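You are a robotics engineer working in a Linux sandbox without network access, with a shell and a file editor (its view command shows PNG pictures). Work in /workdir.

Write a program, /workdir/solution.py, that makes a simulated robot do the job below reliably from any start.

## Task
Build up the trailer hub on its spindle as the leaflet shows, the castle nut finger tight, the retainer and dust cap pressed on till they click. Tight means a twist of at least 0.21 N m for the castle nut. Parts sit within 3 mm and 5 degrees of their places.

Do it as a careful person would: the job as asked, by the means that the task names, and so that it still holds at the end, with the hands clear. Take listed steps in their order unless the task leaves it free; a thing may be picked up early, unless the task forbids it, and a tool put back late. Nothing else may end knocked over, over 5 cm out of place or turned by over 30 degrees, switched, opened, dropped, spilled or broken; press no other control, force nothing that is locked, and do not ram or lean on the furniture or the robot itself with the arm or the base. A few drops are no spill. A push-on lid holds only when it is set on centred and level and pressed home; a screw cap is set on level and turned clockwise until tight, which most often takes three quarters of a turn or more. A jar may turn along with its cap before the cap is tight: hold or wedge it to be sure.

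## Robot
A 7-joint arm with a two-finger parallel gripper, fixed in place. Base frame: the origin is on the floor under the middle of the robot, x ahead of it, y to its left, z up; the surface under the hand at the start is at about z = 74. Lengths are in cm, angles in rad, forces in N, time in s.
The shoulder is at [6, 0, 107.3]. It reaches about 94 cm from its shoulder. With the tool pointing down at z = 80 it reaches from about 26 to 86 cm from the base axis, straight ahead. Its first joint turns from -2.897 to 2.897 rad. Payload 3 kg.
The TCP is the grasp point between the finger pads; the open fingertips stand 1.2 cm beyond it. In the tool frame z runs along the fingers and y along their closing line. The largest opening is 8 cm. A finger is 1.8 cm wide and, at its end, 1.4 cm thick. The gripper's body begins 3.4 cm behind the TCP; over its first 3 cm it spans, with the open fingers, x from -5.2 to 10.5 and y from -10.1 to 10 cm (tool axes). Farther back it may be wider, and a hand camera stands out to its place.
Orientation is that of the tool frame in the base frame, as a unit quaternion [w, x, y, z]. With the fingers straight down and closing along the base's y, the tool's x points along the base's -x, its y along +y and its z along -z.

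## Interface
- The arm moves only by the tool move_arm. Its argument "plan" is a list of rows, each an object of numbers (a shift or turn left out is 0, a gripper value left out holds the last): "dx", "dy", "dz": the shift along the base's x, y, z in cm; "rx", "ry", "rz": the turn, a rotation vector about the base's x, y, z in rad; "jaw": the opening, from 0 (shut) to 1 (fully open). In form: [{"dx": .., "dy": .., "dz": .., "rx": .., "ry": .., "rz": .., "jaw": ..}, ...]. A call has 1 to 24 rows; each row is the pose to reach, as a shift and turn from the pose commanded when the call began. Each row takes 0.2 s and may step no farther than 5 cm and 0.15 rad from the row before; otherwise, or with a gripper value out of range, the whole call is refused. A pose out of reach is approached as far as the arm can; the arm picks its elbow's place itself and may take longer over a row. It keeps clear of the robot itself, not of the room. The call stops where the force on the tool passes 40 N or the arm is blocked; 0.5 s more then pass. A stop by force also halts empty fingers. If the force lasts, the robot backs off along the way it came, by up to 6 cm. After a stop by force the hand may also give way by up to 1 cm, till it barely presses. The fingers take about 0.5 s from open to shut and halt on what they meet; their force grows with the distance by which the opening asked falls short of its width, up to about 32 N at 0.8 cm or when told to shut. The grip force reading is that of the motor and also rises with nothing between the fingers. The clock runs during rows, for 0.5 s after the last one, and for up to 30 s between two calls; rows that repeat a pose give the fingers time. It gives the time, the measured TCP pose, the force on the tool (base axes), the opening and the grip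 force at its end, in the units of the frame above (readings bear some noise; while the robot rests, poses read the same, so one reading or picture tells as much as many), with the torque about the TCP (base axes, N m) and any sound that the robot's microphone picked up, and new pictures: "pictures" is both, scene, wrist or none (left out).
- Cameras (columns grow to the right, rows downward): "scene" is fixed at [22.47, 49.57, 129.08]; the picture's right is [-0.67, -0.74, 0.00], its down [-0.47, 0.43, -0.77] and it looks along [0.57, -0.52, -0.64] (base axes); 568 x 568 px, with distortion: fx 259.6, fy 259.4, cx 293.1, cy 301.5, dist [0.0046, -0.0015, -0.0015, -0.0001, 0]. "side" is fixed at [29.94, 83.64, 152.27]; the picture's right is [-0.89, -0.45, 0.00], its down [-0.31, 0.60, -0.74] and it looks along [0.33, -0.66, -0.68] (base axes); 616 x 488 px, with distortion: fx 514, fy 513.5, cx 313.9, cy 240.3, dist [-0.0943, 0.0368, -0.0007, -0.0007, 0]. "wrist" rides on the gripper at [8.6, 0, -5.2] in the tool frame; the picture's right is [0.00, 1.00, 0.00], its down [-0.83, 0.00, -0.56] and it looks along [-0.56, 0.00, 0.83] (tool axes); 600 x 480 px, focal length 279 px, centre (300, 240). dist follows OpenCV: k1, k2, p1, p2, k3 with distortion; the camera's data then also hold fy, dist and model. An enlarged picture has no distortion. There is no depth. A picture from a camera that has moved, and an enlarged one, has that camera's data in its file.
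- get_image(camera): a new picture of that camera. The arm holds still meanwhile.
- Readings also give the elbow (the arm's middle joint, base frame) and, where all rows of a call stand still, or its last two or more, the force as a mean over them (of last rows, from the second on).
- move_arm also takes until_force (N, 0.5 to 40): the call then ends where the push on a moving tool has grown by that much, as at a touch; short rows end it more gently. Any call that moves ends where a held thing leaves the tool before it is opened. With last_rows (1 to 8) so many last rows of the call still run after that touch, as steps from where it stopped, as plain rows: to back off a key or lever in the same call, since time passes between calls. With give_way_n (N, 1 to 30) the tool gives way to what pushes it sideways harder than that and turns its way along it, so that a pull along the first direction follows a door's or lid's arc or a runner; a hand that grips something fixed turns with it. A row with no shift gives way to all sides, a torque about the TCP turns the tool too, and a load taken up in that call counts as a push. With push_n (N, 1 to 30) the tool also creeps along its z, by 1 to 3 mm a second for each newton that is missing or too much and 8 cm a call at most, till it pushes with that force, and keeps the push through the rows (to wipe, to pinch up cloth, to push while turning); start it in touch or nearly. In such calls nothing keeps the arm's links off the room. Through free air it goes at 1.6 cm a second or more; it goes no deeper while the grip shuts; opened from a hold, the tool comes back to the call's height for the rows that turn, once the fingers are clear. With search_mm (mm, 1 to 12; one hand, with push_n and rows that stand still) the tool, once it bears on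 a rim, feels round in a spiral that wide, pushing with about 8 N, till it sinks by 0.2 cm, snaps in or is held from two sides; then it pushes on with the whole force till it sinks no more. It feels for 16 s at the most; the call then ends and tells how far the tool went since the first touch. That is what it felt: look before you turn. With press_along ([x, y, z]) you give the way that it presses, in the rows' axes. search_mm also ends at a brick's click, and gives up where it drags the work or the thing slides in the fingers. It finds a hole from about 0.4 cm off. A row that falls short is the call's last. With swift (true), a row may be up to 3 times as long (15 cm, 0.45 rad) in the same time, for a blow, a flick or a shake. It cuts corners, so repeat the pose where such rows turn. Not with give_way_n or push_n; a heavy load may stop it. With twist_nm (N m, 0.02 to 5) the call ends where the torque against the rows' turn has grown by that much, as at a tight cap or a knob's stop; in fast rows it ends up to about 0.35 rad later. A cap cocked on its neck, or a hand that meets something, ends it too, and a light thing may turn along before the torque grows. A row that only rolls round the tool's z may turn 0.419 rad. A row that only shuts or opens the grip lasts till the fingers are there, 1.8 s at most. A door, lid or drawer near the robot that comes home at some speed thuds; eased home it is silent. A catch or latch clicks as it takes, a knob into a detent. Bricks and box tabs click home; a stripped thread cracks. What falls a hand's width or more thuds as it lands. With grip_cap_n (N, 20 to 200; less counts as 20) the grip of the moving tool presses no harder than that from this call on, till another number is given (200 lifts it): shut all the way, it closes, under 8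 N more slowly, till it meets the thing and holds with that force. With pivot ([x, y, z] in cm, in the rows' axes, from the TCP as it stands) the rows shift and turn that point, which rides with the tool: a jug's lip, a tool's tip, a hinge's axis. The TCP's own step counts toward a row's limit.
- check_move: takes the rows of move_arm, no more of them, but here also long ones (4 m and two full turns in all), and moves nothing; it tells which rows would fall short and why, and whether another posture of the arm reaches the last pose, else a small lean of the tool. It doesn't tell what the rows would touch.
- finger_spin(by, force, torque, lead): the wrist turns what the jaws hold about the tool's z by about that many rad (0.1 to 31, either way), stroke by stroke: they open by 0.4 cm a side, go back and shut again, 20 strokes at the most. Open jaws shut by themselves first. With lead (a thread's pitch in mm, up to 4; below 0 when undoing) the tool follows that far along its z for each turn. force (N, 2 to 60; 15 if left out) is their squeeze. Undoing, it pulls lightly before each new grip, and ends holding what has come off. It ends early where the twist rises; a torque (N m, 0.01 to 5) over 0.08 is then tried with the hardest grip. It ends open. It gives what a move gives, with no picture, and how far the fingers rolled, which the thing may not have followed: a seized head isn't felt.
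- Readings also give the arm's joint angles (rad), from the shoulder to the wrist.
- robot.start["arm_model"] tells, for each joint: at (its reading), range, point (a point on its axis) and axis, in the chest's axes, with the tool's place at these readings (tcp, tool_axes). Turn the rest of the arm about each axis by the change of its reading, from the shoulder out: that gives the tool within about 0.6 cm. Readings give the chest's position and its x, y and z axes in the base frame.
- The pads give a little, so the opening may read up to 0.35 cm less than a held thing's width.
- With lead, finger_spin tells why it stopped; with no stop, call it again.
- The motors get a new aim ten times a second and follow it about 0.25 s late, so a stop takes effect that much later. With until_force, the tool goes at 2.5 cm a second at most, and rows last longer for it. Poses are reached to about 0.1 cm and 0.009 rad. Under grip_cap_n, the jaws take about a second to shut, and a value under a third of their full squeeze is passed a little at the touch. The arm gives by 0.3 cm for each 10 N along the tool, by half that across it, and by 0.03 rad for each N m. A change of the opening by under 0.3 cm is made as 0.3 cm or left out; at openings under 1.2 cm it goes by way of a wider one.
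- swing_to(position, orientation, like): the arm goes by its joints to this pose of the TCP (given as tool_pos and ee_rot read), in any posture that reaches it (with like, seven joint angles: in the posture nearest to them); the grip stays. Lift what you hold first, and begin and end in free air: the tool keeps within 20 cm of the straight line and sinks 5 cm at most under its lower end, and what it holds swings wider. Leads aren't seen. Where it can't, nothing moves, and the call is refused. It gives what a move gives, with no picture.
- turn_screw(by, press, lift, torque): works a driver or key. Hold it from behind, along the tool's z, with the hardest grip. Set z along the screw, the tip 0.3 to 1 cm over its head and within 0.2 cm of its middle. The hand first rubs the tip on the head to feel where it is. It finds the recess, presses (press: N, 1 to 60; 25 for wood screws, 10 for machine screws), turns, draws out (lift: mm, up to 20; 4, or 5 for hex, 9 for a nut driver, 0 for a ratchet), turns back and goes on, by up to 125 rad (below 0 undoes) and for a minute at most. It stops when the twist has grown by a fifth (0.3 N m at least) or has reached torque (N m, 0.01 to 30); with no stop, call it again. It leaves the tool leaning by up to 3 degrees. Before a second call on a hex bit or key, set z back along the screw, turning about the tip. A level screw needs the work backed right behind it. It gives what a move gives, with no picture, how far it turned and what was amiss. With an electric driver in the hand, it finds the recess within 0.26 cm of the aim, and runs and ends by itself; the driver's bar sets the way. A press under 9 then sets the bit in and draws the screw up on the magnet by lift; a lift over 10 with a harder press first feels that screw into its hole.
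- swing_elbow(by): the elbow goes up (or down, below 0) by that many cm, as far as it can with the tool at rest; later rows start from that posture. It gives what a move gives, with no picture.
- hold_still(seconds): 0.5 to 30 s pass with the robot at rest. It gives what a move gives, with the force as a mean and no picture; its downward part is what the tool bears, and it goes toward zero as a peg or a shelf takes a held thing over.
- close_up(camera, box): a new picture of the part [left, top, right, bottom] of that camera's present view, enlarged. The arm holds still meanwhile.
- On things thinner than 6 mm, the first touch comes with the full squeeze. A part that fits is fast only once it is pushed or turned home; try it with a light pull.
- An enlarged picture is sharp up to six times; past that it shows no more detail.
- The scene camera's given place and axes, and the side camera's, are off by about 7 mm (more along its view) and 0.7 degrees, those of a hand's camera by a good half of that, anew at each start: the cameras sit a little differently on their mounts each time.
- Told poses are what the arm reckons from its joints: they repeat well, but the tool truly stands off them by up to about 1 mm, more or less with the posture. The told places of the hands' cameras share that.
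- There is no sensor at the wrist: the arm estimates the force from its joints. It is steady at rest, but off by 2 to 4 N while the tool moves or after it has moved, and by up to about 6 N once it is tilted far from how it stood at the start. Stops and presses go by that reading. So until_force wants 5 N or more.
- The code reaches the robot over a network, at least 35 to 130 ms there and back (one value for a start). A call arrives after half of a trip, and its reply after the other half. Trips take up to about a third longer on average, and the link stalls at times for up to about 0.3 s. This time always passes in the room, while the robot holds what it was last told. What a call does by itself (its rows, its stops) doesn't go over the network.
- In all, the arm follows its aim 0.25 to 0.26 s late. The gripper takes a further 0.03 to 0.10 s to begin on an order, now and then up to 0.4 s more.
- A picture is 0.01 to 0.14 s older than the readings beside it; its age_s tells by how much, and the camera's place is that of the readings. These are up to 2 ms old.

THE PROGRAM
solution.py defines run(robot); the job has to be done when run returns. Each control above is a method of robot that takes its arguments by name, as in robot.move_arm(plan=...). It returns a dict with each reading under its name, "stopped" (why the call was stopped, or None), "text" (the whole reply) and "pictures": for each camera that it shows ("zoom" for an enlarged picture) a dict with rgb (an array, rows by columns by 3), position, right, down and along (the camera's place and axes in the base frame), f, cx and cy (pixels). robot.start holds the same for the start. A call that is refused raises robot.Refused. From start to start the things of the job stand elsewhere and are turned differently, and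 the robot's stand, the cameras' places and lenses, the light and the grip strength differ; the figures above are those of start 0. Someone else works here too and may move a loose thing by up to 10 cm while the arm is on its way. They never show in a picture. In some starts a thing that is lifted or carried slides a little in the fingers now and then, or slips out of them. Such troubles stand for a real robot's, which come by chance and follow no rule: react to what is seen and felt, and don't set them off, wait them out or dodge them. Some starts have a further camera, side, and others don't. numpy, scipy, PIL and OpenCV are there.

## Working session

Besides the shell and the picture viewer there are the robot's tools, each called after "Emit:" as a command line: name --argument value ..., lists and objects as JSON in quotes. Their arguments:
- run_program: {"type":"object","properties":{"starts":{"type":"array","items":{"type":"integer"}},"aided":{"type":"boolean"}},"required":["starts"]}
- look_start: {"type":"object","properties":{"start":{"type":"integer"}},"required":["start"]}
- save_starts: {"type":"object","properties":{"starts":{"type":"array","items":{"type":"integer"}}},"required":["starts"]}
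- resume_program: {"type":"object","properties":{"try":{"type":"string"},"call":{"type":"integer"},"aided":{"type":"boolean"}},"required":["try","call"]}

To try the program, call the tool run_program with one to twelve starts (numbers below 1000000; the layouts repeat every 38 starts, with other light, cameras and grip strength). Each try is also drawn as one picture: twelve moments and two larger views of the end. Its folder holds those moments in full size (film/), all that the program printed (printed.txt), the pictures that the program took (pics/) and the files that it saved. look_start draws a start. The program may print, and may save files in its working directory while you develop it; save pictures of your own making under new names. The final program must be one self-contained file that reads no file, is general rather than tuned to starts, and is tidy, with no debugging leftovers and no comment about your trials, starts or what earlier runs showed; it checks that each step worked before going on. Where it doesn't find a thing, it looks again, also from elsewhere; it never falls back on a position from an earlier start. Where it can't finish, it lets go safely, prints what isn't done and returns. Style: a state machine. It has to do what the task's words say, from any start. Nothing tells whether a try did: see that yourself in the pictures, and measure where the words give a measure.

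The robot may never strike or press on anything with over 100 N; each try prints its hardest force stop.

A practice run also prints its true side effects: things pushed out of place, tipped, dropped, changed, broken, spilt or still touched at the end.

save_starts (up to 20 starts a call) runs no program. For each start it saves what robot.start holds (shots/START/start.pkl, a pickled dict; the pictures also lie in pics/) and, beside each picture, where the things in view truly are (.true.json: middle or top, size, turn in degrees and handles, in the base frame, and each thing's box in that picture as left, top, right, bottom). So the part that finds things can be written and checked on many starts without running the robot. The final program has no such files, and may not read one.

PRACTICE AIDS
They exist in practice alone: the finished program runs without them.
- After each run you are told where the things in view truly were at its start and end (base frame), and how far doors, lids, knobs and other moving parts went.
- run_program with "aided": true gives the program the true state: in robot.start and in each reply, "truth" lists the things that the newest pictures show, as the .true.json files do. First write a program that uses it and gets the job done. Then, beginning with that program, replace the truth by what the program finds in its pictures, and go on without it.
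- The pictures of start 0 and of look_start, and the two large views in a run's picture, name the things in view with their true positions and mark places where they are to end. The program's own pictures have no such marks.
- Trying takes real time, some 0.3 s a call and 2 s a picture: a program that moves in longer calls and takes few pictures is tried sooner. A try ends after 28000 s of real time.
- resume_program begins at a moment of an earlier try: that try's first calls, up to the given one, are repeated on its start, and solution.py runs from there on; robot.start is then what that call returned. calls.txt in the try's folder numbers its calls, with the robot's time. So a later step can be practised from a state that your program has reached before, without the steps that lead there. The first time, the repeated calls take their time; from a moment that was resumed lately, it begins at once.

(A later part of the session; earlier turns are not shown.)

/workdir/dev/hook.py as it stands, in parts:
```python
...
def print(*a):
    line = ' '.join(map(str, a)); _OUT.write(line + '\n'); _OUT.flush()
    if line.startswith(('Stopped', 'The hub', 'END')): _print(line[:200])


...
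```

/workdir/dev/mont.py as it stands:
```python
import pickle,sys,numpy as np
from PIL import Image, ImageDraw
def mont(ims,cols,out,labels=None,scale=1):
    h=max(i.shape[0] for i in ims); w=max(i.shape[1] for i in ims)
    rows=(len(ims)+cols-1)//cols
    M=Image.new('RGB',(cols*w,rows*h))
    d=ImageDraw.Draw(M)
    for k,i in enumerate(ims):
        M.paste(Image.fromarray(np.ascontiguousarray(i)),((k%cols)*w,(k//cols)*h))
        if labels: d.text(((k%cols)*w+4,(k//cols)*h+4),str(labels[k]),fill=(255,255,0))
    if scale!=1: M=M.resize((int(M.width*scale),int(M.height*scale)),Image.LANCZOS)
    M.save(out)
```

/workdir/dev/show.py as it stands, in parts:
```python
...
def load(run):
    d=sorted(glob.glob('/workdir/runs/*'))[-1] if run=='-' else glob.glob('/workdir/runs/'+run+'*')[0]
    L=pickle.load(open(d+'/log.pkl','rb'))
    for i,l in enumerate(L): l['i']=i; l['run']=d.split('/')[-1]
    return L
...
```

```bash
cd /workdir && sed -n 1,330p src/d_job.py
```

```text
# ---------------------------------------------------------------- the job

SPINDLE_TOP = BENCH + SPINDLE.height
HUB_RIM = BENCH + WHEEL_HUB.seat + HUB.height
CLEAR_HEIGHT = SPINDLE_TOP + 6.0         # with the TCP this high the hand passes over everything
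SURVEY_HEIGHT = BENCH + 36.0
HOME, OVERHEAD = (-24, 0), (-2, 0)       # viewpoints lie so far ahead of and to the left of the spindle
VIEWPOINTS = [HOME, OVERHEAD, (-12, 22), (-12, -22), (-36, 18), (-36, -18)]
NUT_TORQUE, NUT_PITCH = 0.35, 1.5
TRIES_PER_PART = 20


class GiveUp(Exception):
    """The job can't be finished."""


def best_sighting(sightings):
    """The (part, pose) that the picture confirms best."""
    return max(sightings, key=lambda sighting: sighting[1].match)


class Job:
    """The state machine. Each state is a method that does one step, checks it and names the next state."""

    def __init__(self, robot):
        self.robot, self.arm = robot, Arm(robot)
        self.eye = Eye(self.arm)
        self.spindle = self.leaflet = self.chart = self.posture = None
        self.todo = list(PARTS)
        self.wanted = self.part = PARTS[0]     # the part that is due, and the one that is dealt with now
        self.places = {}                 # where the loose parts lie
        self.unconfirmed = []            # places where a part seemed to lie, but didn't show from close by
        self.lost = set()                # parts that have had to be hunted for
        self.tries = dict.fromkeys(PARTS, 0)
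        self.failed = []                 # poses of the tool that came to nothing
        self.grasp = None
        self.held = None                 # the part's pose in the tool frame
        self.secured = False             # the part has been screwed tight or pressed home

    def run(self):
        state = self.find_spindle
        try:
            while state:
                try:
                    state = state()
                except (Interrupted, self.robot.Refused) as mishap:
                    self.count_try(mishap)
                    state = self.recover
        except Exception as reason:      # whatever ends the job, the hand lets go safely
            self.stop(reason)

    # ---- what is known about the bench

    @property
    def fitted(self):
        return [part for part in PARTS if part not in self.todo]

    @property
    def missing(self):
        """The parts to look for. One that has been sought in vain can wait till it is due."""
        return [part for part in self.todo
                if part not in self.places and (self.tries[part] < 3 or part is self.todo[0])]

    @property
    def holding(self):
        return bool(self.held) and not self.arm.lost_hold and self.arm.opening > self.part.width / 2

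    @property
    def hub(self):
        """The hub's pose, loose or fitted, or None."""
        return self.seat_of(WHEEL_HUB) if WHEEL_HUB in self.fitted else self.places.get(WHEEL_HUB)

    @property
    def floor(self):
        """The lowest that the TCP can go over the spindle."""
        return HUB_RIM + TIP + 0.1 if WHEEL_HUB in self.fitted else SPINDLE_TOP - 3.0

    @property
    def carrying_height(self):
        return max(CLEAR_HEIGHT - 1, SPINDLE_TOP + 3.0 + self.held.foot[2])

    def work_axes(self, roll=0.0):
        return tool_axes(bearing(self.spindle.foot) + roll)

    def seat_of(self, part):
        return Pose(self.spindle.foot + part.seat * UP)

    def hiders(self):
        """What stands on the plate and may hide an edge."""
        return [(SPINDLE.inside, self.spindle)] + [(part.shape.inside, self.seat_of(part)) for part in self.fitted]

    def supports(self, part, point):
        """The heights of what the part may lie on near that point."""
        heights = [BENCH, BENCH + REST_HEIGHT] if part.shape is WASHER else [BENCH]
        if level_distance(point, self.spindle.foot) < 9:
            heights.append(BENCH + PLATE_HEIGHT)
        if part is not WHEEL_HUB and self.hub and level_distance(point, self.hub.foot) < 7:
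            heights.append(self.hub.foot[2] + FLANGE_HEIGHT)
        return heights

    def surroundings(self, without=(), fitted=()):
        """What is in the hand's way, without some loose parts, and with some more parts on the spindle."""
        middle = self.spindle.foot[:2]
        columns = [(*middle, 1.25, SPINDLE_TOP - 1.5), (*middle, 0.95, SPINDLE_TOP), (*middle, 3.5, BENCH + 3.8)]
        columns += [(*corner[:2], 1.6, BENCH + 0.8)
                    for corner in self.spindle.place(box_points((-3.6, 3.6), (-5.6, 5.6), (0, 0), 3.6))]
        for part in PARTS:
            if part in self.fitted or part in fitted:
                columns += part.columns(self.seat_of(part))
            if part in self.places and part not in without:
                columns += part.columns(self.places[part])
        return Surroundings(columns, self.leaflet, self.failed)

    def grasp_of(self, part, without=(), fitted=()):
        """The cheapest way to get at the loose part."""
        place, surroundings = self.places[part], self.surroundings((part, *without), fitted)
        if part is WHEEL_HUB and place.tilt > 1.0:
            return plan_tipping(HUB, place, surroundings) if place.lying else plan_toppling(place, surroundings)
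        options = [plan_tipping(part.shape, place, surroundings)] if place.lying else []
        return min([*options, plan_grasp(part, place, surroundings)], key=lambda grasp: grasp.cost)

    # ---- looking

    def sight_spindle(self):
        """A view of the spindle, its pose there, and the points of it that show, with their pixels; or None."""
        for reach, step in ((0.8, 0.08), (3.0, 0.15)):
            view = self.eye.close(SPINDLE, self.spindle, reach + 0.5)
            right, down, along = view.camera()[1].T
            shifts = lattice((right, reach, step), (down, reach, step), (along, reach, 2.5 * step))
            pose = locate(view, SPINDLE, [self.spindle], shifts, freedom(0.5, 0.5, 0.5, 0.015, 0.015, 0.03), blur=2.5)
            if pose.match > GOOD_MATCH:
                points = view.visible(SPINDLE, pose)[0]
                return view, pose, points, view.project(pose.place(points))
        return None

    def sight_leaflet(self, chart):
        """The leaflet's foot is where the bench's green ends behind the spindle."""
        strips = self.spindle.place(lattice((ACROSS, 14, 1.0))[:, None] + np.outer(np.arange(8, 34, 0.25), ALONG))
        green = cv2.blur(chart.view.sample(chart.colours["green"], strips), (5, 1)) > 0.5
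        ends = 8 + 0.25 * (green * np.arange(green.shape[1])).max(1)
        return Pose(self.spindle.place(np.percentile(ends, 60) * ALONG), self.spindle.axes)

    def fit_near(self, view, part, poses, reach):
        """The loose part's pose, within that level distance of one of these poses, which are alike in tilt."""
        slack = 0.05 * (np.sin(poses[0].tilt) > 0.01)
        ways = freedom(0.3, 0.3, 0.08 + 2 * slack, slack, slack, 0.1 if part.shape.period else slack)
        shifts = level_grid(reach, max(0.1, reach / 25))
        return locate(view, part.shape, poses, shifts, ways, self.hiders(), blur=2.5, starts=2)

    def fit_resting(self, view, part, point, reach, tilts):
        """The loose part's pose, if its bulk shows near that point and it rests at one of these tilts."""
        shape, sight, fits = part.shape, view.camera()[0] - point, []
        for support, tilt in product(self.supports(part, point), tilts):
            poses = poses_at_tilt(shape, at_height(point, support + shape.depth(tilt)), tilt)
            for pose in poses:
                offset = pose.place(shape.bulk) - point
                pose.foot += sight * offset[2] / sight[2] - offset
            fits.append(self.fit_near(view, part, poses, reach))
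        pose = best_of(fits)
        if on_rest(part, pose):
            pose.axes = turn(rail_yaw(view, pose) * UP)
        return pose

    def sight_loose(self, parts, guess, reach, fallen=True):
        """Which of these parts lies near the guess, and how: (part, pose). It may have fallen over."""
        shape = parts[0].shape
        view, point = self.eye.close(shape, guess, reach + (3.5 if shape is WASHER else 1.0)), guess.place(shape.bulk)
        best = best_sighting([(part, self.fit_resting(view, part, point, reach, [0.0])) for part in parts])
        reach += 2.0 if shape is HUB else 0.5
        for kind, least_hint in enumerate((0.0, 0.25) if fallen else ()):
            if least_hint <= best[1].match < SURE_MATCH:
                other = best_sighting([(part, self.fit_resting(view, part, point, reach, part.shape.tilts[kind]))
                                       for part in parts])
                best = other if other[1].match > best[1].match + 0.1 else best
        return best

    def believes(self, part, pose):
        """Whether the sighting is good enough. Where one has misled before, it has to be better."""
        among_edges = any(level_distance(pose.foot, other.foot) < 11 for other in (self.spindle, self.hub) if other)
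        if among_edges and self.eye.sees_edge_on(pose):
            return False
        return pose.match > GOOD_MATCH + 0.07 * sum(part.lies_alike(pose, other) for other in self.unconfirmed)

    def update_places(self, chart):
        """Checks the places of the loose parts against a wide picture, and looks closer at what is new.
        Gives the places that have the colours of a missing part, but didn't show its shape."""
        def taken(foot):
            return any(level_distance(foot, self.places[part].foot) < part.shape.radius + 1 for part in seen)

        ahead, aside, _ = np.moveaxis(self.leaflet.local(chart.grid), -1, 0)
        room = np.minimum(np.maximum(-ahead, np.abs(aside) - 28), level_distance(chart.grid, self.spindle.foot) - 2.6)
        candidates = {look: chart.places(look, room) for look in LOOKS if look in [p.look for p in self.todo]}
        seen = {part for part in self.todo if part in self.places
                and any(level_distance(foot, self.places[part].foot) < 1.2 for _, foot in candidates[part.look])}
        for fallen, look in product((False, True), candidates):
            for score, foot in candidates[look]:
                unseen = [part for part in self.todo if part.look == look and part not in seen]
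                if not unseen or (fallen or score < 0.5) and all(part in self.places for part in unseen):
                    break
                if taken(foot):
                    continue
                guess = Pose(foot + UP * (REST_HEIGHT if look == "washer" else 0))
                part, pose = self.sight_loose(unseen, guess, 2.0 if look == "hub" else 1.2, fallen)
                if part in self.places and level_distance(pose.foot, self.places[part].foot) > 3:
                    for twin in set(unseen) - set(self.places):    # the bearings differ only by which end is up
                        part, pose = twin, pose.overturned(part.shape)
                if self.believes(part, pose):
                    self.places[part] = pose
                    seen.add(part)
        return [foot for part in self.missing for score, foot in candidates[part.look]
                if score > 0.4 and not taken(foot)]

    def look_from(self, viewpoint):
        self.go_to_viewpoint(viewpoint)
        chart = BenchMap(self.eye.wide())
        if viewpoint == HOME:
            self.chart, self.leaflet = chart, self.leaflet or self.sight_leaflet(chart)
        return self.update_places(chart)

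    def visit_hiding_places(self, part):
        """Goes to the plate, the hub and the leaflet's foot in turn, and yields the spots to look at there."""
        rings = [(self.spindle.foot, (5, 9))] + ([(self.hub.foot + FLANGE_HEIGHT * UP, (5,))] if self.hub else [])
        for (centre, radii), roll in product(rings, (0.0, 2.6)) if part is not WHEEL_HUB else ():
            self.arm.travel(at_height(centre, CLEAR_HEIGHT + 6), tool_axes(bearing(centre) + roll), CLEAR_HEIGHT)
            yield [centre + radius * heading(angle) for radius in radii
                   for angle in np.linspace(0, 2 * np.pi, radius + 4, endpoint=False)]
        self.go_to_viewpoint(OVERHEAD)
        yield self.leaflet.place(lattice((ACROSS, 24, max(part.shape.radius, 3))) + 0.6 * part.shape.radius * ALONG)

    def sight_held(self):
        """Measures how the part sits in the fingers. Tells whether it shows there."""
        part, hand = self.part, self.arm.pose
        squash = np.diag([1, min((self.arm.opening + 0.06) / part.width, 1) if part.squash else 1, 1])
        along, across, out = hand.axes.T
        guess = Pose(hand.place(self.held.foot * [1, 0, 1]), hand.axes @ squash @ self.held.axes)
        view = self.eye.close(part.shape, guess, 1.0)
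        poses = [guess.moved(part.shape, np.r_[0.9 * out, swing * across]) for swing in span(0.48, 0.08)]
        shifts = lattice((along, 0.9, 0.07), (across, 0.1, 0.1), (out, 1.5, 0.07))
        ways = freedom(0.2, 0.05, 0.1, 0.02, 0.03, 0.05 * bool(part.shape.period), hand.axes)
        pose = locate(view, part.shape, poses, shifts, ways, self.hiders(), starts=6)
        if pose.match > GOOD_MATCH:
            self.held = Pose(hand.local(pose.foot), np.linalg.inv(hand.axes @ squash) @ pose.axes)
        return pose.match > GOOD_MATCH

    def fit_seated(self, part):
        """The part's pose if it is level on the spindle, at or a little over its seat."""
        shape, seat = part.shape, self.seat_of(part)
        shifts = lattice((ALONG, 0.1, 0.05), (ACROSS, 0.1, 0.05), (UP, 1.1, 0.08)) + 0.8 * UP
        ways = freedom(0.03, 0.03, 0.2, 0.02, 0.02, 0.05 * bool(shape.period))
        poses = poses_at_tilt(shape, seat.middle(shape), 0.0)
        return locate(self.eye.close(shape, seat, 1.0), shape, poses, shifts, ways, self.hiders())

    def fit_hanging(self, part, tilts=(0.0, 0.2, 0.4, 0.6), reach=1.0, lowest=1.0):
        """The part's pose if it hangs anywhere on the spindle at one of these tilts."""
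        shape, seat = part.shape, self.seat_of(part)
        lifts = np.arange(lowest, max(SPINDLE.height - part.seat, 0.5) + 1.5, 2.0)
        view = self.eye.close(shape, Pose(seat.foot + lifts.mean() * UP), 0.5 + reach + 0.6 * lifts.mean())
        poses = [pose for lift, tilt in product(lifts, tilts)
                 for pose in poses_at_tilt(shape, seat.middle(shape) + lift * UP, tilt)]
        shifts = lattice((ALONG, reach, 0.125), (ACROSS, reach, 0.125), (UP, 1.0, 0.2))
        return locate(view, shape, poses, shifts, freedom(0.2, 0.2, 0.2, 0.07, 0.07, 0.1), self.hiders(), 3.0, starts=6)

    def sight_fitted(self, part):
        """The part's pose on the spindle, or None. What isn't plain to see has to show from two sides."""
        doubtful = []
        for roll in (0.0, 1.3, -1.3):
            self.arm.travel(at_height(self.spindle.foot, CLEAR_HEIGHT + 1), self.work_axes(roll), CLEAR_HEIGHT)
            seated = self.fit_seated(part)
            if seated.match > SURE_MATCH:
                return seated
            hanging = self.fit_hanging(part)
            pose = hanging if hanging.match > seated.match + 0.1 else seated
            if pose.match < GOOD_MATCH and part in self.lost and WHEEL_HUB in self.fitted:
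                pose = self.fit_hanging(part, np.arange(2, 17) * np.pi / 16, 1.8, 0.2)    # it may lie cocked on the hub
            if pose.match > GOOD_MATCH:
                if any(part.lies_alike(pose, other) for other in doubtful):
                    return pose
                doubtful.append(pose)
        return None

    # ---- states

    def find_spindle(self):
        for angle in (None, 0.4, -0.1, 0.9, -0.6, 1.4):
            if angle is not None:
                viewpoint = at_height(SHOULDER + 33 * heading(angle), SURVEY_HEIGHT)
                self.arm.travel(viewpoint, tool_axes(angle), SURVEY_HEIGHT)
            for _, foot in BenchMap(self.eye.wide()).places("spindle"):
                view = self.eye.close(SPINDLE_AND_PLATE, Pose(foot), 4.0)
                poses = [Pose(foot, turn(yaw * UP)) for yaw in bearing(foot) + span(np.pi / 2, 0.05)]
                shifts = lattice((ALONG, 3.5, 0.2), (ACROSS, 3.5, 0.2), (UP, 1.0, 1.0))
                pose = locate(view, SPINDLE_AND_PLATE, poses, shifts, freedom(1, 1, 1, 0.007, 0.007, 0.1),
                              blur=2.5, reaches=(6, 4, 4))
                if pose.match > FAINT_MATCH:
                    self.spindle = Pose(at_height(pose.foot, BENCH), turn(pose.yaw * UP))
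                    return self.calibrate
        raise GiveUp("the spindle wasn't found")

    def calibrate(self):
        """Looks at the spindle from several sides, to learn its place and the camera's."""
        facing, sightings = bearing(self.spindle.foot), []
        for back, above, roll in ((16, 17, 0), (0, 12, -1.5), (0, 8, 2.6), (0, 2, 1.5), (0, 2, -1.2), (0, 1, 0)):
            position = at_height(self.spindle.foot - back * heading(facing), SPINDLE_TOP + above)
            with suppress(Interrupted):
                self.arm.travel(position, tool_axes(facing + roll), position[2])
                sighting = self.sight_spindle()
                if sighting:
                    sightings.append(sighting)
                    self.spindle = self.eye.calibrate(sightings)
        if len(sightings) < 4:
            raise Interrupted("the spindle couldn't be measured")
        return self.survey

    def survey(self):
        """Looks over the bench, from further places as long as a part is missing."""
        for viewpoint in VIEWPOINTS:
            hints = self.look_from(viewpoint)
            if hints:                    # once more, from where the likeliest place shows well
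                facing = self.spindle.local(hints[0])[:2] - [14, 0]
                self.look_from(tuple(0.75 * facing + 0.25 * np.array(viewpoint)))
            if not self.missing:
                return self.choose
        return self.hunt

    def hunt(self):
        """Looks for a missing part where its colours don't give it away."""
        part = self.part = self.missing[0]
        self.count_try()
```

View /workdir/runs/096_start20/pics/000_wrist.png

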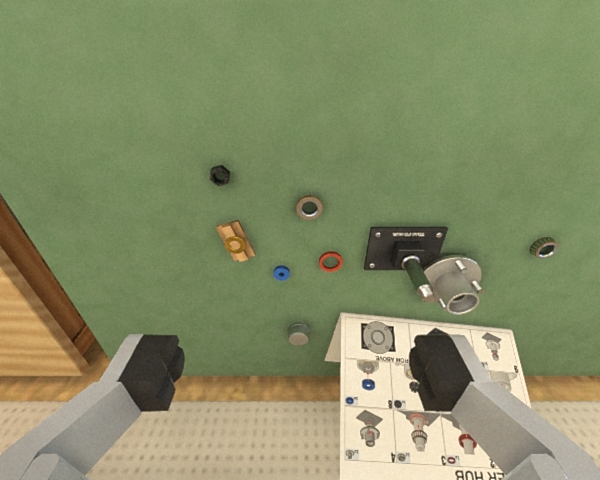

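```bash
cd /workdir && sed -n 330,625p src/d_job.py
```

```text
        self.count_try()
        self.lost.add(part)
        if self.sight_fitted(part):
            return self.inspect
        for spots in self.visit_hiding_places(part):
            poses = [self.sight_loose([part], Pose(spot), 1.8)[1] for spot in spots]
            poses = [pose for pose in poses if self.believes(part, pose)]
            if poses:
                self.places[part] = best_of(poses)
                break
        if self.todo[0] not in self.places:
            raise GiveUp(f"the {self.todo[0].name} wasn't found")
        return self.choose

    def choose(self):
        """Picks the next part. Before it come a part that the hub would shut in, and one that is in the way."""
        def shut_in(part):
            return self.grasp_of(part, movable, [WHEEL_HUB]).cost > self.grasp_of(part, movable).cost + 2

        def room_left_by(part):
            alone = Surroundings(part.columns(self.places[part]), self.leaflet, [])
            return alone.room(hand.foot[None], hand.axes[None], self.wanted.opening)

        movable = [part for part in self.todo if part in self.places and self.tries[part] < 4]
        hub_fallen = bool(self.hub) and self.hub.tilt > 1.0
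        self.wanted = WHEEL_HUB if hub_fallen else self.todo[0]
        if self.wanted is WHEEL_HUB and not hub_fallen:
            self.wanted = next((part for part in movable if part is not WHEEL_HUB and shut_in(part)), WHEEL_HUB)
        self.part, free = self.wanted, self.grasp_of(self.wanted, movable)
        if free.cost < min(self.grasp_of(self.wanted).cost - 4, NO_WAY):
            hand = free.tool_pose(self.wanted, self.places[self.wanted])
            self.part = min((part for part in movable if part is not self.wanted), key=room_left_by)
        return self.approach

    def approach(self):
        """Hovers over the part and looks again, since it may have been moved."""
        part = self.part
        self.count_try()
        self.arm.jaws(part.opening)
        for _ in range(4):
            place, self.grasp = self.places[part], self.grasp_of(part)
            if self.grasp.cost >= NO_WAY:
                raise GiveUp(f"the {part.name} is out of reach")
            self.failed.append(self.grasp.tool_pose(part, place))
            self.arm.travel(self.failed[-1].foot + 7 * UP, self.grasp.axes, CLEAR_HEIGHT)
            pose = self.places[part] = self.sight_loose([part], place, 1.5)[1]
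            if pose.match < GOOD_MATCH:
                self.unconfirmed.append(place)
                break
            self.failed.pop()
            if part.lies_alike(pose, place):
                return self.tip_up if self.grasp.stroke else self.grip
        del self.places[part]
        return self.survey

    def tip_up(self):
        """Pushes a part that has fallen over, so that it tips toward its foot."""
        arm, start = self.arm, self.grasp.tool_pose(self.part, self.places.pop(self.part))
        self.failed.append(start)
        arm.jaws(0)
        if not arm.lower(start.foot, start.axes, step=0.5):
            raise Interrupted("the fingers met something")
        arm.follow([np.r_[start.foot + shift, arm.aim[3:]] for shift in self.grasp.stroke], until_force=25)
        arm.rise(CLEAR_HEIGHT)
        self.let_go()
        return self.survey

    def grip(self):
        """Measures the part once more from close by, and takes it."""
        part, place = self.part, self.places.pop(self.part)
        self.failed.append(self.grasp.tool_pose(part, place))
        if not self.arm.lower(self.failed[-1].foot + 1.5 * UP, self.grasp.axes, step=0.5):
            raise Interrupted("the hand met something")
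        place = self.fit_near(self.eye.close(part.shape, place, 1.3), part, [place], 0.6)
        if place.match < GOOD_MATCH:
            raise Interrupted("the part isn't there")
        self.close_on(place)
        self.failed.pop()
        self.arm.go(self.arm.position + 2 * UP, step=1.0)
        return self.carry if part is self.todo[0] and self.grasp.direct else self.set_down

    def set_down(self):
        """Stands the part on a free spot as upright as the hand can, to grip it from straight above."""
        arm = self.arm
        surroundings = self.surroundings(fitted=[WHEEL_HUB])
        if self.wanted in self.places:   # the way to the part that is due has to stay free
            surroundings.columns.append((*self.places[self.wanted].foot[:2], 11.0, BENCH - 5))
        pose = plan_set_down(self.part, self.held, arm.pose, self.chart, surroundings)
        if not pose:
            raise GiveUp(f"there is no room to put down the {self.part.name}")
        self.failed.append(pose)
        arm.travel(pose.foot + 3 * UP, pose.axes, self.carrying_height)
        self.failed.pop()
        arm.lower(pose.foot - 0.7 * UP, pose.axes, slack=1.3)
        axis = arm.axes @ self.held.axis
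        if axis[2] < 0.3 and self.part.shape is not WIDE_END_UP:
            # It would fall back from its edge. Dragged over its rim, it swings on in the fingers.
            arm.move(arm.position - 1.8 * unit(axis * [1, 1, 0]), axes_of(arm.aim[3:] * [0.8, 0.8, 1]), step=0.1,
                     push_n=18, press_along=[0, 0, -1])
        self.let_go()
        arm.go(arm.position - 3 * arm.axes[:, 2], step=1.0)
        return self.survey

    def carry(self):
        """Brings the part over the spindle and measures how it sits in the fingers."""
        for roll, lift in ((0.0, 0), (1.2, 0), (-1.0, 6)):
            height = self.carrying_height + lift
            self.arm.travel(at_height(self.spindle.foot, height), self.work_axes(roll), height)
            if abs(self.arm.joints[2] - self.posture[2]) > 1.0:
                self.go_to_viewpoint(HOME)
                self.arm.travel(at_height(self.spindle.foot, height), self.work_axes(roll), height + 5)
            if not self.holding:
                break
            if self.sight_held():
                return self.put_on if self.held.axis[2] < -np.cos(0.35 + self.part.slant) else self.set_down
        return self.recover

    def put_on(self):
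        """Lowers the part over the spindle as far as the hand can follow, or till it bears.
        A ring that catches on an edge tips in the fingers: it is levelled and tried nearer to that edge."""
        arm, part, middle = self.arm, self.part, self.spindle.foot
        top = max([SPINDLE_TOP] + [self.seat_of(other).foot[2] + other.shape.height for other in self.fitted])
        arm.go(*self.tool_pose_for(at_height(middle, top + 0.8)), step=1.0, settle=1)
        for force in (6, 7, 8, 10, 12, 15):
            position, axes = self.tool_pose_for(at_height(middle, BENCH + part.touch))
            arm.feel_down(at_height(position, max(position[2] - 0.5, self.floor)), axes, force)
            if not self.holding:
                return self.recover
            if arm.position[2] < max(position[2], self.floor) + 0.25:
                return {"slip": self.release, "screw": self.screw, "press": self.press}[part.fitting]
            if not self.sight_held():
                break
            foot, lean = arm.pose.place(self.held.foot), (arm.axes @ self.held.axis) * [1, 1, 0]
            middle = foot - 0.03 * unit(lean) * (0.03 < np.linalg.norm(lean) < 0.2)
            arm.go(*self.tool_pose_for(middle + 0.8 * UP), step=0.5, settle=1)
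        self.count_try()
        return self.carry

    def release(self):
        self.let_go()
        return self.inspect

    def screw(self):
        for _ in range(4):
            stopped = self.arm.spin(1, NUT_TORQUE, NUT_PITCH)
            if stopped:
                self.secured = "torque asked" in stopped
                break
        self.let_go()
        return self.inspect

    def press(self):
        """Presses the held part on, harder and harder till it clicks."""
        for force in (10, 20, 30, 30):
            if not self.arm.heard_click:
                self.arm.push(force)
        self.secured = self.arm.heard_click
        self.arm.push(1)
        return self.release

    def press_top(self):
        """Presses the part home with the shut fingertips, which can press harder than a grip."""
        top = self.seat_of(self.part).place((self.part.shape.height + TIP) * UP)
        self.arm.jaws(0)
        self.arm.travel(top + 1.5 * UP, self.work_axes(), CLEAR_HEIGHT)
        self.arm.feel_down(top - 2.0 * UP, force=38, step=0.15)
        self.secured = True
        self.arm.move(top + 5.0 * UP)
        self.let_go()
        return self.inspect

    def inspect(self):
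        """Checks that the part is in its place."""
        part = self.part
        pose = self.sight_fitted(part)
        if "pop" in self.arm.sounds:
            self.secured, self.arm.sounds = False, ""
            if not pose and part is DUST_CAP:    # it may have taken the retainer with it
                self.part = NUT_RETAINER
                self.todo.insert(0, NUT_RETAINER)
                return self.inspect
        if not pose:
            return self.survey
        gap, level = pose.foot[2] - self.seat_of(part).foot[2], pose.tilt < 0.07
        sunk = pose.middle(part.shape)[2] + part.shape.depth(np.pi - pose.tilt) < self.floor - TIP + 0.3
        if part is self.todo[0]:
            if level and gap < 0.22 and (self.secured or part.fitting == "slip") or sunk:
                self.places.pop(part, None)
                self.todo.remove(part)   # a ring that has sunk out of the fingers' reach is seated by the next part
                return self.survey if self.todo else self.finish
            if level and gap < 0.7 and part.fitting == "press" and not self.secured:
                return self.press_top
        self.count_try()
        self.grasp = plan_grasp(part, pose, self.surroundings(), self.floor)
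        self.places[part] = pose
        return self.take_off

    def take_off(self):
        """Takes back the part that sits wrongly on the spindle."""
        arm, part, place = self.arm, self.part, self.places.pop(self.part)
        if self.grasp.cost >= NO_WAY:
            raise GiveUp(f"the {part.name} sits wrongly and can't be gripped")
        self.failed.append(self.grasp.tool_pose(part, place))
        arm.jaws(part.opening)
        arm.travel(self.failed[-1].foot + 3 * UP, self.grasp.axes, CLEAR_HEIGHT)
        self.close_on(place)
        self.failed.pop()
        if part.fitting == "screw" and place.foot[2] < SPINDLE_TOP - 0.2:
            for _ in range(4):
                arm.spin(-1, 3 * NUT_TORQUE, NUT_PITCH)
                if arm.opening < part.width + 0.5:
                    break
            arm.jaws(0)
        arm.go(arm.position + 2 * UP, step=0.5)
        return self.carry if part is self.todo[0] and self.grasp.direct else self.set_down

    def recover(self):
        """After a mishap: puts down what is still held, or else looks where the part has got to."""
        where = self.arm.position
        if not self.holding:
            self.let_go()
        if self.arm.stuck:
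            self.arm.unwind(CLEAR_HEIGHT)
        if self.holding:
            return self.set_down
        self.arm.rise(CLEAR_HEIGHT)
        if not self.leaflet:
            return self.find_spindle
        return self.inspect if level_distance(where, self.spindle.foot) < 6 else self.survey

    def finish(self):
        self.arm.move(at_height(self.arm.position, SURVEY_HEIGHT))
        print("The hub is built up.")

    # ---- helpers of the states

    def count_try(self, mishap=None):
        self.tries[self.part] += 1
        if self.tries[self.part] > TRIES_PER_PART:
            raise GiveUp(mishap or f"the {self.part.name} couldn't be fitted")

    def close_on(self, place):
        """Lowers the open fingers round the part and shuts them on it."""
        part, arm, goal = self.part, self.arm, self.grasp.tool_pose(self.part, place)
        arm.go(goal.foot + 1.5 * UP, goal.axes, step=1.0)
        if not arm.lower(goal.foot, goal.axes):
            raise Interrupted("the fingers met something")
        arm.jaws(part.width - part.squash if part.squash else 0)
        if abs(arm.opening - part.width + part.squash) > 0.6:
            raise Interrupted("the fingers missed the part")
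        middle = arm.pose.local(place.middle(part.shape)) * [1, 0, 1]
        self.held = pose_about(part.shape, middle, arm.axes.T @ place.axes)
        arm.sounds, arm.lost_hold, self.secured = "", False, False

    def tool_pose_for(self, foot):
        """The tool's position and axes with the held part level and its foot at that point."""
        axes = turn(-lean_of(self.work_axes() @ self.held.axis)) @ self.work_axes()
        return foot - axes @ self.held.foot, axes

    def let_go(self):
        """Opens the fingers. A pad that clings to the part drags the hand aside, and is twisted off."""
        arm, hand = self.arm, self.arm.pose
        if self.holding:
            arm.jaws(self.part.width + 1.0)
            for roll in (0.3, -0.3, 0.6):
                if level_distance(arm.position, hand.foot) > 0.25:
                    arm.move(hand.foot, turn(roll * UP) @ hand.axes)
        arm.jaws(self.part.width + 2.3)
        self.held = None

    def go_to_viewpoint(self, viewpoint):
        """The tool truly stands a little off its told pose, differently in each posture of the arm.
        So at home the arm goes back to the posture that it had after the calibration."""
        out = (self.spindle.place(np.r_[viewpoint, 0]) - SHOULDER) * [1, 1, 0]
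        position = at_height(SHOULDER + unit(out) * np.clip(np.linalg.norm(out), 30, 72), SURVEY_HEIGHT)
        self.arm.travel(position, tool_axes(self.spindle.yaw), CLEAR_HEIGHT + 4 * self.holding)
        if self.posture is None:
            self.posture = self.arm.joints
        elif viewpoint == HOME and abs(self.arm.joints[2] - self.posture[2]) > 0.2:
            self.arm.swing(self.arm.pose, self.posture)

    def stop(self, reason):
        """Puts down what is held, takes the hand away and tells what isn't done."""
        with suppress(GiveUp, Interrupted, self.robot.Refused):
            if self.holding:
                self.set_down()
        with suppress(Interrupted, self.robot.Refused):
            if self.holding:
                self.arm.feel_down(at_height(self.arm.position, BENCH))
            self.let_go()
            self.arm.rise(CLEAR_HEIGHT)
        print(f"Stopped: {reason}. Not fitted: {', '.join(part.name for part in self.todo)}.")


def run(robot):
    Job(robot).run()
```

```bash
cd /workdir && cat src/b_arm.py; cat dev/lab.py; cat dev/build.py; cat dev/ed.py
```

```text
# ---------------------------------------------------------------- arm and camera

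ROLL_MIDDLE, ROLL_REACH = 0.78, 2.6      # the yaws that the wrist allows, counted from the arm's bearing
TIP = 1.2                                # the fingertips stand this far beyond the TCP


class Interrupted(Exception):
    """A move through free air didn't get to its end."""


def bearing(point):
    return np.arctan2(point[..., 1], point[..., 0] - SHOULDER[0])


def tool_axes(yaw, tilt=0.0):
    """The fingers point down; a tilt above 0 lowers the camera's side of the hand."""
    return turn(yaw * UP) @ turn(-tilt * ACROSS) @ DOWN


def attitude(position, axes):
    """The tool's lean about x and y and its yaw, the yaw counted the way the wrist gets there."""
    lean = lean_of(-axes[:, 2])
    across = turn(-lean) @ axes[:, 1]
    middle = bearing(position) + ROLL_MIDDLE
    return lean + UP * (middle + wrap(np.arctan2(-across[0], across[1]) - middle))


def axes_of(attitude):
    return turn(attitude * [1, 1, 0]) @ tool_axes(attitude[2])


class Arm:
    """Moves the tool to poses in the base frame and keeps the newest readings."""

    def __init__(self, robot):
        self.robot = robot
        self.sounds, self.lost_hold, self.stuck = "", False, False
        self.read(robot.start)
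        self.first_pose, self.first_joints = self.pose, self.joints

    def read(self, reply, aim=None):
        """Takes in a reply. aim is the commanded position and attitude, if the call ran as planned.
        Rows count from the commanded pose, so that is followed here, evened out against the readings."""
        self.position, self.opening = np.array(reply["tool_pos"], float), reply["opening"]
        self.axes = Rotation.from_quat(np.roll(reply["ee_rot"], -1)).as_matrix()
        self.joints = np.array(reply["joint angles"], float)
        self.sounds += str(reply.get("heard") or "")
        self.lost_hold |= "left the tool" in (reply["stopped"] or "")
        reached = np.r_[self.position, attitude(self.position, self.axes)]
        if aim is None or reply["stopped"] or np.abs(reached - aim).max() > 0.35:
            self.aim, self.readings = reached, 1
        else:
            self.readings = min(self.readings + 1, 5)
            self.aim = aim + (reached - aim) / self.readings
        return reply

    @property
    def pose(self):
        return Pose(self.position, self.axes)

    @property
    def heard_click(self):
        return "snap" in self.sounds or "click" in self.sounds

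    def jaws(self, opening):
        """Sets the opening. A stop by force halts the fingers, so then it is asked for once more."""
        plan = [{"jaw": float(np.clip(opening / 8, 0, 1))}]
        for _ in range(2):
            if not self.read(self.robot.move_arm(plan=plan), self.aim)["stopped"]:
                break

    def push(self, force):
        """Presses straight down, giving way to the sides."""
        self.read(self.robot.move_arm(plan=[{}] * 8, push_n=force, press_along=[0, 0, -1], give_way_n=3))

    def spin(self, way, torque, lead):
        """Screws what is held on (way 1) or off (way -1) by some turns. Tells what stopped it, or None."""
        return self.read(self.robot.finger_spin(by=31 * way, force=15, torque=torque, lead=lead * way))["stopped"]

    def swing(self, pose, joints):
        """Swings the arm to the pose, in the posture nearest to these joint angles, if there is a way."""
        orientation = np.roll(Rotation.from_matrix(pose.axes).as_quat(), 1)
        with suppress(self.robot.Refused):
            self.read(self.robot.swing_to(position=pose.foot.tolist(), orientation=orientation.tolist(),
                                          like=joints.tolist()))

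    def follow(self, aims, **options):
        """Runs through these positions and attitudes in one call. Tells what stopped it, or None."""
        plan = []
        for aim in aims:
            rotation = Rotation.from_matrix(axes_of(aim[3:]) @ axes_of(self.aim[3:]).T).as_rotvec()
            row = np.r_[aim[:3] - self.aim[:3], rotation]
            plan.append(dict(zip(("dx", "dy", "dz", "rx", "ry", "rz"), map(float, row))))
        return self.read(self.robot.move_arm(plan=plan, **options), aims[-1])["stopped"]

    def move(self, position, axes=None, step=4.5, settle=0, **options):
        """Goes straight to the pose. Tells what stopped it on the way, or None."""
        goal = np.r_[position, attitude(position, axes_of(self.aim[3:]) if axes is None else axes)]
        for _ in range(12):
            way = goal - self.aim
            count = int(max(np.linalg.norm(way[:3]) / step, (np.linalg.norm(way[3:5]) + abs(way[5])) / 0.14)) + 1
            aims = [self.aim + way * k / count for k in range(1, count + 1)]
            if count <= 20:
                return self.follow(aims + [goal] * settle, **options)
            stopped = self.follow(aims[:20], **options)
            if stopped:
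                return stopped
        return "the arm doesn't get on"

    def go(self, position, axes=None, **options):
        stopped = self.move(position, axes, **options)
        self.stuck = not stopped and np.linalg.norm(self.position - position) > 1.0
        if stopped or self.stuck:
            raise Interrupted(stopped or "the pose is out of reach")

    def unwind(self, height):
        """Frees the arm from a posture in which it can't go on: up, level, and back to how it began."""
        self.move(at_height(self.position, max(self.position[2], height)), step=3.0)
        self.move(self.position, tool_axes(self.aim[5]))
        self.move(at_height(self.position, height + 15))
        if self.position[2] > height + 4:
            self.swing(self.first_pose, self.first_joints)

    def rise(self, height):
        if self.position[2] < height - 0.5:
            self.go(at_height(self.aim, height), step=3.0)

    def travel(self, position, axes, height):
        """Goes to the pose, crossing the bench no lower than that height."""
        self.rise(height)
        if position[2] < height - 0.5:
            self.go(at_height(position, height), axes)
        self.go(position, axes, settle=2)

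    def feel_down(self, position, axes=None, force=6.0, step=0.25):
        """Goes down slowly till it touches something. Tells how far above the goal it ended."""
        self.move(position, axes, step, until_force=force)
        return self.position[2] - position[2]

    def lower(self, position, axes, slack=0.5, step=0.25):
        """Tells whether it got down to the pose. The force reading may jump in free air, so it tries twice."""
        return any(self.feel_down(position, axes, force, step) < slack for force in (6, 12))


class Eye:
    """The hand camera."""

    def __init__(self, arm):
        self.arm, self.mount = arm, np.zeros(6)
        self.first = self.wide()

    def wide(self):
        return View(self.arm.robot.get_image(camera="wrist")["pictures"]["wrist"], self.mount)

    def close(self, shape, pose, margin):
        """An enlarged picture of the shape and that many cm round it."""
        points = self.arm.first_pose.place(self.arm.pose.local(pose.place(shape.above[0])))
        pixels, size = self.first.project(points), self.first.size
        extent = np.ptp(pixels, axis=0) + 2 * margin * self.first.scale(points.mean(0))
        box = np.round(size * np.clip((extent / size).max(), 1 / 6, 0.9) / 20) * 20
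        box = np.round(size * box[0] / size[0])
        corner = np.clip(np.round((pixels.min(0) + pixels.max(0) - box) / 2), 0, size - box)
        reply = self.arm.robot.close_up(camera="wrist", box=[int(v) for v in (*corner, *(corner + box))])
        return View(reply["pictures"]["zoom"], self.mount)

    def sees_edge_on(self, pose):
        """Seen so, a ring's edges are straight, and any straight edges would pass for them."""
        camera = self.arm.pose.place(self.arm.first_pose.local(self.first.camera()[0]))
        return abs(pose.axis @ unit(camera - pose.foot)) < 0.12

    def calibrate(self, sightings):
        """Sets the camera's mount so that all sightings, each (view, points, pixels), show one spindle,
        and gives that spindle."""
        def spindle_at(x):
            return Pose(at_height(x[6:8], BENCH), turn(x[8] * UP))

        def misfit(x):
            errors = [(view.project(spindle_at(x).place(points), x[:6]) - pixels).ravel() / np.sqrt(len(points))
                      for view, _, points, pixels in sightings]
            return np.concatenate([*errors, x[:3] / [0.35, 0.35, 0.75], x[3:6] / 0.005])

        last = sightings[-1][1]
        x = least_squares(misfit, np.r_[self.mount, last.foot[:2], last.yaw], x_scale="jac").x
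        self.mount[:] = x[:6]
        return spindle_at(x)
import sys,importlib,types,time; sys.path.insert(0,'/workdir/dev')
from show import *
from prog import *
import prog
np.set_printoptions(precision=2,suppress=True,linewidth=180)
def view_of(l,mount=None):
    pic=dict(l['pic']); pic['rgb']=rgb(l)
    return View(pic,(l['mount'] if 'mount' in l else l['fits'][0]['mount']) if mount is None else mount)
def hand_of(l): return Pose(np.array(l['p'],float),Rotation.from_quat(np.roll(l['q'],-1)).as_matrix())
def overlay(v,shape,pose,hiders=(),k=1):
    im=cv2.resize(v.rgb,None,fx=k,fy=k,interpolation=cv2.INTER_CUBIC)
    for p in (v.project(pose.place(v.visible(shape,pose,hiders)[0]))+0.5)*k-0.5: cv2.circle(im,(int(p[0]*8),int(p[1]*8)),10,(0,255,255),-1,cv2.LINE_AA,3)
    return im[::-1,::-1]
def job_of(l):
    j=Job.__new__(Job); v=view_of(l)
    j.eye=types.SimpleNamespace(close=lambda *a:v,wide=lambda:v,mount=v.mount)
    h=hand_of(l); j.arm=types.SimpleNamespace(pose=h,opening=l.get('opening'),axes=h.axes,position=h.foot)
    j.failed=[]; j.tries=dict.fromkeys(PARTS,0)
    if 'spindle' in l:
        j.spindle=Pose(*l['spindle']); j.todo=[PARTS[k] for k in l['todo']]; j.part=PARTS[l['part']]
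        j.places={PARTS[k]:Pose(*p) for k,p in l['places'].items()}; j.held=l['held'] and Pose(*l['held'])
        j.leaflet=None if l['leaflet'] is None else Pose(l['leaflet'],j.spindle.axes)
    else:
        j.spindle=Pose(np.array([0,0,74.])); j.todo=list(PARTS); j.places={}
    return j,v
KEY=['seal','bearing','hub','bearing','washer','castle','retainer','cap']
def truth_of(l,part,near):
    ts=[t for t in l['truth'] or [] if KEY[PARTS.index(part)] in t['name'] and 'rest' not in t['name']]
    return min(ts,key=lambda t:np.linalg.norm(near-t['centre'])) if ts else None
def runs(pat): return [d.split('/')[-1] for d in sorted(glob.glob('/workdir/runs/'+pat))]
def load(run):
    L=pickle.load(open('/workdir/runs/'+run+'/log.pkl','rb'))
    for i,l in enumerate(L): l['i']=i; l['run']=run
    return L
import sys,re
src=''.join(open(f'/workdir/src/{n}.py').read() for n in ('a_vision','b_arm','c_plan','d_job'))
open('/workdir/dev/prog.py','w').write(src)
if 'final' not in sys.argv:
    st=src[src.index('# ---- states'):]
    if '# ---- helpers' in st: st=st[:st.index('# ---- helpers')]
    states=[n for n in re.findall(r'    def (\w+)\(self\):',st) if n!='let_go']
    src+='\nSTATES_FOR_HOOK='+repr(states)+open('/workdir/dev/hook.py').read()
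    for a in sys.argv[1:]:
        src+='\n'+open(a).read()
open('/workdir/solution.py','w').write(src)
compile(src,'solution.py','exec'); print('built',len(src.splitlines()))
A,B,C,D=('/workdir/src/%s.py'%n for n in ('a_vision','b_arm','c_plan','d_job'))
def sub(f,a,b):
    s=open(f).read(); assert s.count(a)==1,(f,s.count(a),a); open(f,'w').write(s.replace(a,b))
```

View /workdir/runs/096_start20/pics/000_scene.png

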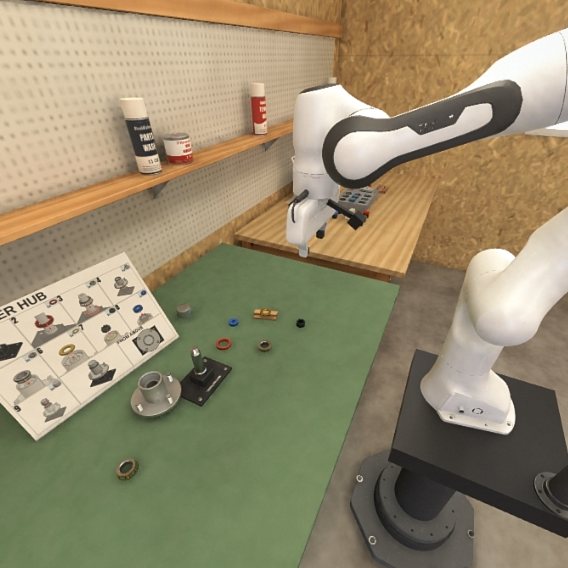

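```bash
cd /workdir && ls shots | tr '\n' ' '; ls shots/20 shots/20/pics; python - <<'E'
import json,glob
t=json.load(open(sorted(glob.glob('/workdir/shots/20/pics/*wrist.true.json'))[0]))
print(json.dumps(t)[:3000])
E
cat dev/show.py; cat dev/hook.py
```

```text
0 1 10 11 12 13 14 15 16 17 18 19 2 20 21 22 23 24 25 26 27 3 4 5 6 7 8 9 shots/20:
pics
start.pkl

shots/20/pics:
000_scene.json
000_scene.png
000_scene.true.json
000_side.json
000_side.png
000_side.true.json
000_wrist.json
000_wrist.png
000_wrist.true.json
{"time_s": 0.0, "things": [{"name": "grease seal", "centre": [70.9, 11.2, 74.4], "size": [4.6, 4.6, 0.9], "yaw": 114.0, "tilt": 0, "foot_top_z": [74.0, 74.9], "box": [319, 251, 343, 272]}, {"name": "taper bearing", "centre": [67.5, 51.5, 74.7], "size": [4.4, 4.4, 1.5], "yaw": 140.0, "tilt": 0, "foot_top_z": [74.0, 75.5], "box": [529, 237, 558, 258]}, {"name": "wheel hub", "centre": [74.8, 35.0, 78.0], "size": [12.4, 12.4, 8.0], "yaw": 43.0, "tilt": 0, "foot_top_z": [74.0, 82.0], "box": [423, 255, 484, 315]}, {"name": "taper bearing", "centre": [58.6, 6.7, 74.8], "size": [4.4, 4.4, 1.5], "yaw": 105.0, "tilt": 180, "foot_top_z": [74.0, 75.5], "box": [297, 195, 322, 220]}, {"name": "spindle washer", "centre": [66.0, -6.8, 75.7], "size": [3.8, 3.8, 0.3], "yaw": 107.0, "tilt": 0, "foot_top_z": [75.6, 75.9], "box": [224, 236, 245, 254]}, {"name": "castle nut", "centre": [53.1, -7.8, 74.9], "size": [2.9, 3.3, 1.8], "yaw": 135.0, "tilt": 0, "foot_top_z": [74.0, 75.8], "box": [210, 165, 230, 186]}, {"name": "nut retainer", "centre": [73.9, 1.4, 74.5], "size": [3.3, 3.3, 1.0], "yaw": -93.0, "tilt": 0, "foot_top_z": [74.0, 75.0], "box": [273, 265, 290, 281]}, {"name": "dust cap", "centre": [92.0, 4.8, 75.6], "size": [5.2, 5.2, 3.3], "yaw": 86.0, "tilt": 0, "foot_top_z":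 [74.0, 77.3], "box": [288, 322, 309, 346]}]}
import sys,glob,cv2; sys.path.insert(0,'/workdir/dev')
from mont import *
def load(run):
    d=sorted(glob.glob('/workdir/runs/*'))[-1] if run=='-' else glob.glob('/workdir/runs/'+run+'*')[0]
    L=pickle.load(open(d+'/log.pkl','rb'))
    for i,l in enumerate(L): l['i']=i; l['run']=d.split('/')[-1]
    return L
def rgb(l): return cv2.imdecode(l['pic']['rgb'],1)
def draw(l,over=True):
    im=rgb(l)
    if over and l['fits']:
        f=max(l['fits'],key=lambda f:f['match'])
        for p in f['px']: cv2.circle(im,(int(p[0]*8),int(p[1]*8)),8,(255,0,255),-1,cv2.LINE_AA,3)
    return im[::-1,::-1]
def label(l): return f"{l['run']} {l['i']} {l['state']} "+' '.join(f"{f['match']:.2f}" for f in l['fits'])
if __name__=='__main__':
    S=[]
    for a in sys.argv[1:]:
        if ':' not in a: continue
        run,sel=a.split(':',1); L=load(run)
        S+=[L[i] for i in eval(sel)] if sel[0] in '[r' and not sel[:3]=='rec' else [l for l in L if sel in (l['state'] or '')]
    cols=4 if len(S)>6 else 3
    mont([draw(l,'raw' not in sys.argv) for l in S],min(cols,len(S)),'/tmp/m1.png',[label(l) for l in S],scale=0.7 if len(S)>6 else 1)


# ======== development hook (never part of the final program)
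import pickle as _pk, time as _tm
np.set_printoptions(precision=2, suppress=True, linewidth=200)
_LOG = []
CPU_GUARD = 1500
_OUT = open('dev.txt', 'w'); _print = print; _BRIEF = []


def print(*a):
    line = ' '.join(map(str, a)); _OUT.write(line + '\n'); _OUT.flush()
    if line.startswith(('Stopped', 'The hub', 'END')): _print(line[:200])


_LAST = {}
_NAMES = {id(v): k for k, v in list(globals().items()) if isinstance(v, Shape)}
_TRUE = {"SEAL": "seal", "NARROW_END_UP": "bearing", "WIDE_END_UP": "bearing", "HUB": "hub", "WASHER": "washer", "NUT": "castle", "RETAINER": "retainer", "CAP": "cap"}


def _snap():
    j = _LAST.get('job')
    if not j or not j.spindle: return {}
    return dict(mount=j.eye.mount.copy(), spindle=(j.spindle.foot.copy(), j.spindle.axes.copy()), todo=[PARTS.index(p) for p in j.todo], part=PARTS.index(j.part),
                places={PARTS.index(p): (q.foot.copy(), q.axes.copy()) for p, q in j.places.items()}, leaflet=j.leaflet and j.leaflet.foot.copy(),
                held=j.held and (j.held.foot.copy(), j.held.axes.copy()), opening=j.arm.opening)


class _Spy:
    def __init__(s, robot):
        s._r = robot; s.start = robot.start; s.Refused = robot.Refused; s.n = 0

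    def __getattr__(s, name):
        f = getattr(s._r, name)

        def call(**kw):
            if _tm.process_time() > CPU_GUARD: raise SystemError('cpu guard')
            try:
                r = f(**kw)
            except s._r.Refused as e:
                print('   REFUSED', name, str(e)[:200]); raise
            s.n += 1; _LAST['n'] = s.n
            if 'tool_pos' in r: _LAST['r'] = r
            if name in ('get_image', 'close_up'):
                pic = dict(list(r['pictures'].values())[0])
                pic['rgb'] = cv2.imencode('.png', pic['rgb'])[1]
                _LOG.append(dict(pic=pic, **_snap(), truth=r.get('truth'), n=s.n, state=_LAST.get('state'), fits=[],
                                 joints={k: v for k, v in _LAST.get('r', s.start).items() if 'joint' in k or 'elbow' in k or k == 'time'}, p=_LAST.get('r', s.start)['tool_pos'], q=_LAST.get('r', s.start)['ee_rot']))
            else:
                odd = {k: v for k, v in r.items() if k in ('stopped', 'heard', 'fingers rolled') and v or 'reach' in k}
                if odd or 'push_n' in kw or name == 'finger_spin':
                    print('     ', s.n, name, {k: v for k, v in kw.items() if k != 'plan'}, 'p', r['tool_pos'], 'F', r['force'], 'op', r['opening'], str(odd).replace("'stopped': ", '').replace('stopped in ', '').replace('the force on the tool changed by as much as was asked', 'touch').replace('; the commanded pose is now the measured one', '')[:70])
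            return r
        return call


_locate = locate
_QUIET = [0]


def _note(view, shape, out, hiders, tag):
    name = _NAMES.get(id(shape), '?'); e = _LOG[-1]; note = ''
    if e['truth'] and name in _TRUE:
        ts = [t for t in e['truth'] if _TRUE[name] in t['name'] and 'rest' not in t['name']]
        if ts:
            mid = out.middle(shape)
            t = min(ts, key=lambda t: np.linalg.norm(mid - t['centre']))
            note = f"err {mid - t['centre']} true tilt {t.get('tilt')}"
    e['fits'].append(dict(shape=name, foot=out.foot.copy(), axes=out.axes.copy(), match=out.match, mount=view.mount.copy(),
                          px=view.project(out.place(view.visible(shape, out, hiders)[0]))))
    print(f"    {tag}[{len(_LOG) - 1}] {name} {out.foot} tilt {np.degrees(out.tilt):.1f} m {out.match:.2f} {note}")


def locate(view, shape, poses, shifts, ways, hiders=(), *a, **kw):
    out = _locate(view, shape, poses, shifts, ways, hiders, *a, **kw)
    if not _QUIET[0]: _note(view, shape, out, hiders, 'fit')
    return out


_fit_resting = Job.fit_resting


def _resting(self, view, part, point, reach, tilts):
    _QUIET[0] = 1
    try: out = _fit_resting(self, view, part, point, reach, tilts)
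    finally: _QUIET[0] = 0
    _note(view, part.shape, out, self.hiders(), 'fit' if len(tilts) == 1 else 'fallen')
    return out


Job.fit_resting = _resting


def _wrap(name):
    f = getattr(Job, name)

    def state(self):
        _LAST['job'] = self
        _LAST['state'] = name + ' ' + (self.part.name if self.part else '')
        r = _LAST.get('r', {})
        print(f"[{_LAST.get('n')}] t={r.get('time')} {_LAST['state']} p {self.arm.position} op {self.arm.opening}" + (f" held {self.held.foot} {self.held.axes[:, 2]}" if self.held else ''))
        try:
            return f(self)
        except (Interrupted, GiveUp) as e:
            print('   !!', type(e).__name__, e); raise
        finally:
            if name == 'calibrate': print('    mount', self.eye.mount * [1, 1, 1, 100, 100, 100], 'spindle', self.spindle.foot, round(self.spindle.yaw, 3))
            if name == 'approach' and self.grasp: g = self.grasp; print(f"    grasp roll {wrap(attitude(self.arm.position, g.axes)[2] - bearing(self.arm.position)):.2f} tilt {np.arcsin(-g.axes[2, 0]):.2f} shift {g.shift} cost {g.cost:.1f} direct {g.direct}")
            if name == 'survey' and self.leaflet and 'leaf' not in _LAST: _LAST['leaf'] = 1; print('    leaflet', self.spindle.local(self.leaflet.foot))
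    setattr(Job, name, state)


for _n in STATES_FOR_HOOK:
    _wrap(_n)


def run(robot):
    job = Job(_Spy(robot))
    try:
        job.run()
    finally:
        print('END t', _LAST.get('r', {}).get('time'), 'calls', _LAST.get('n'), 'pictures', len(_LOG), 'cpu', round(_tm.process_time()))
        _pk.dump(_LOG, open('log.pkl', 'wb'))
```

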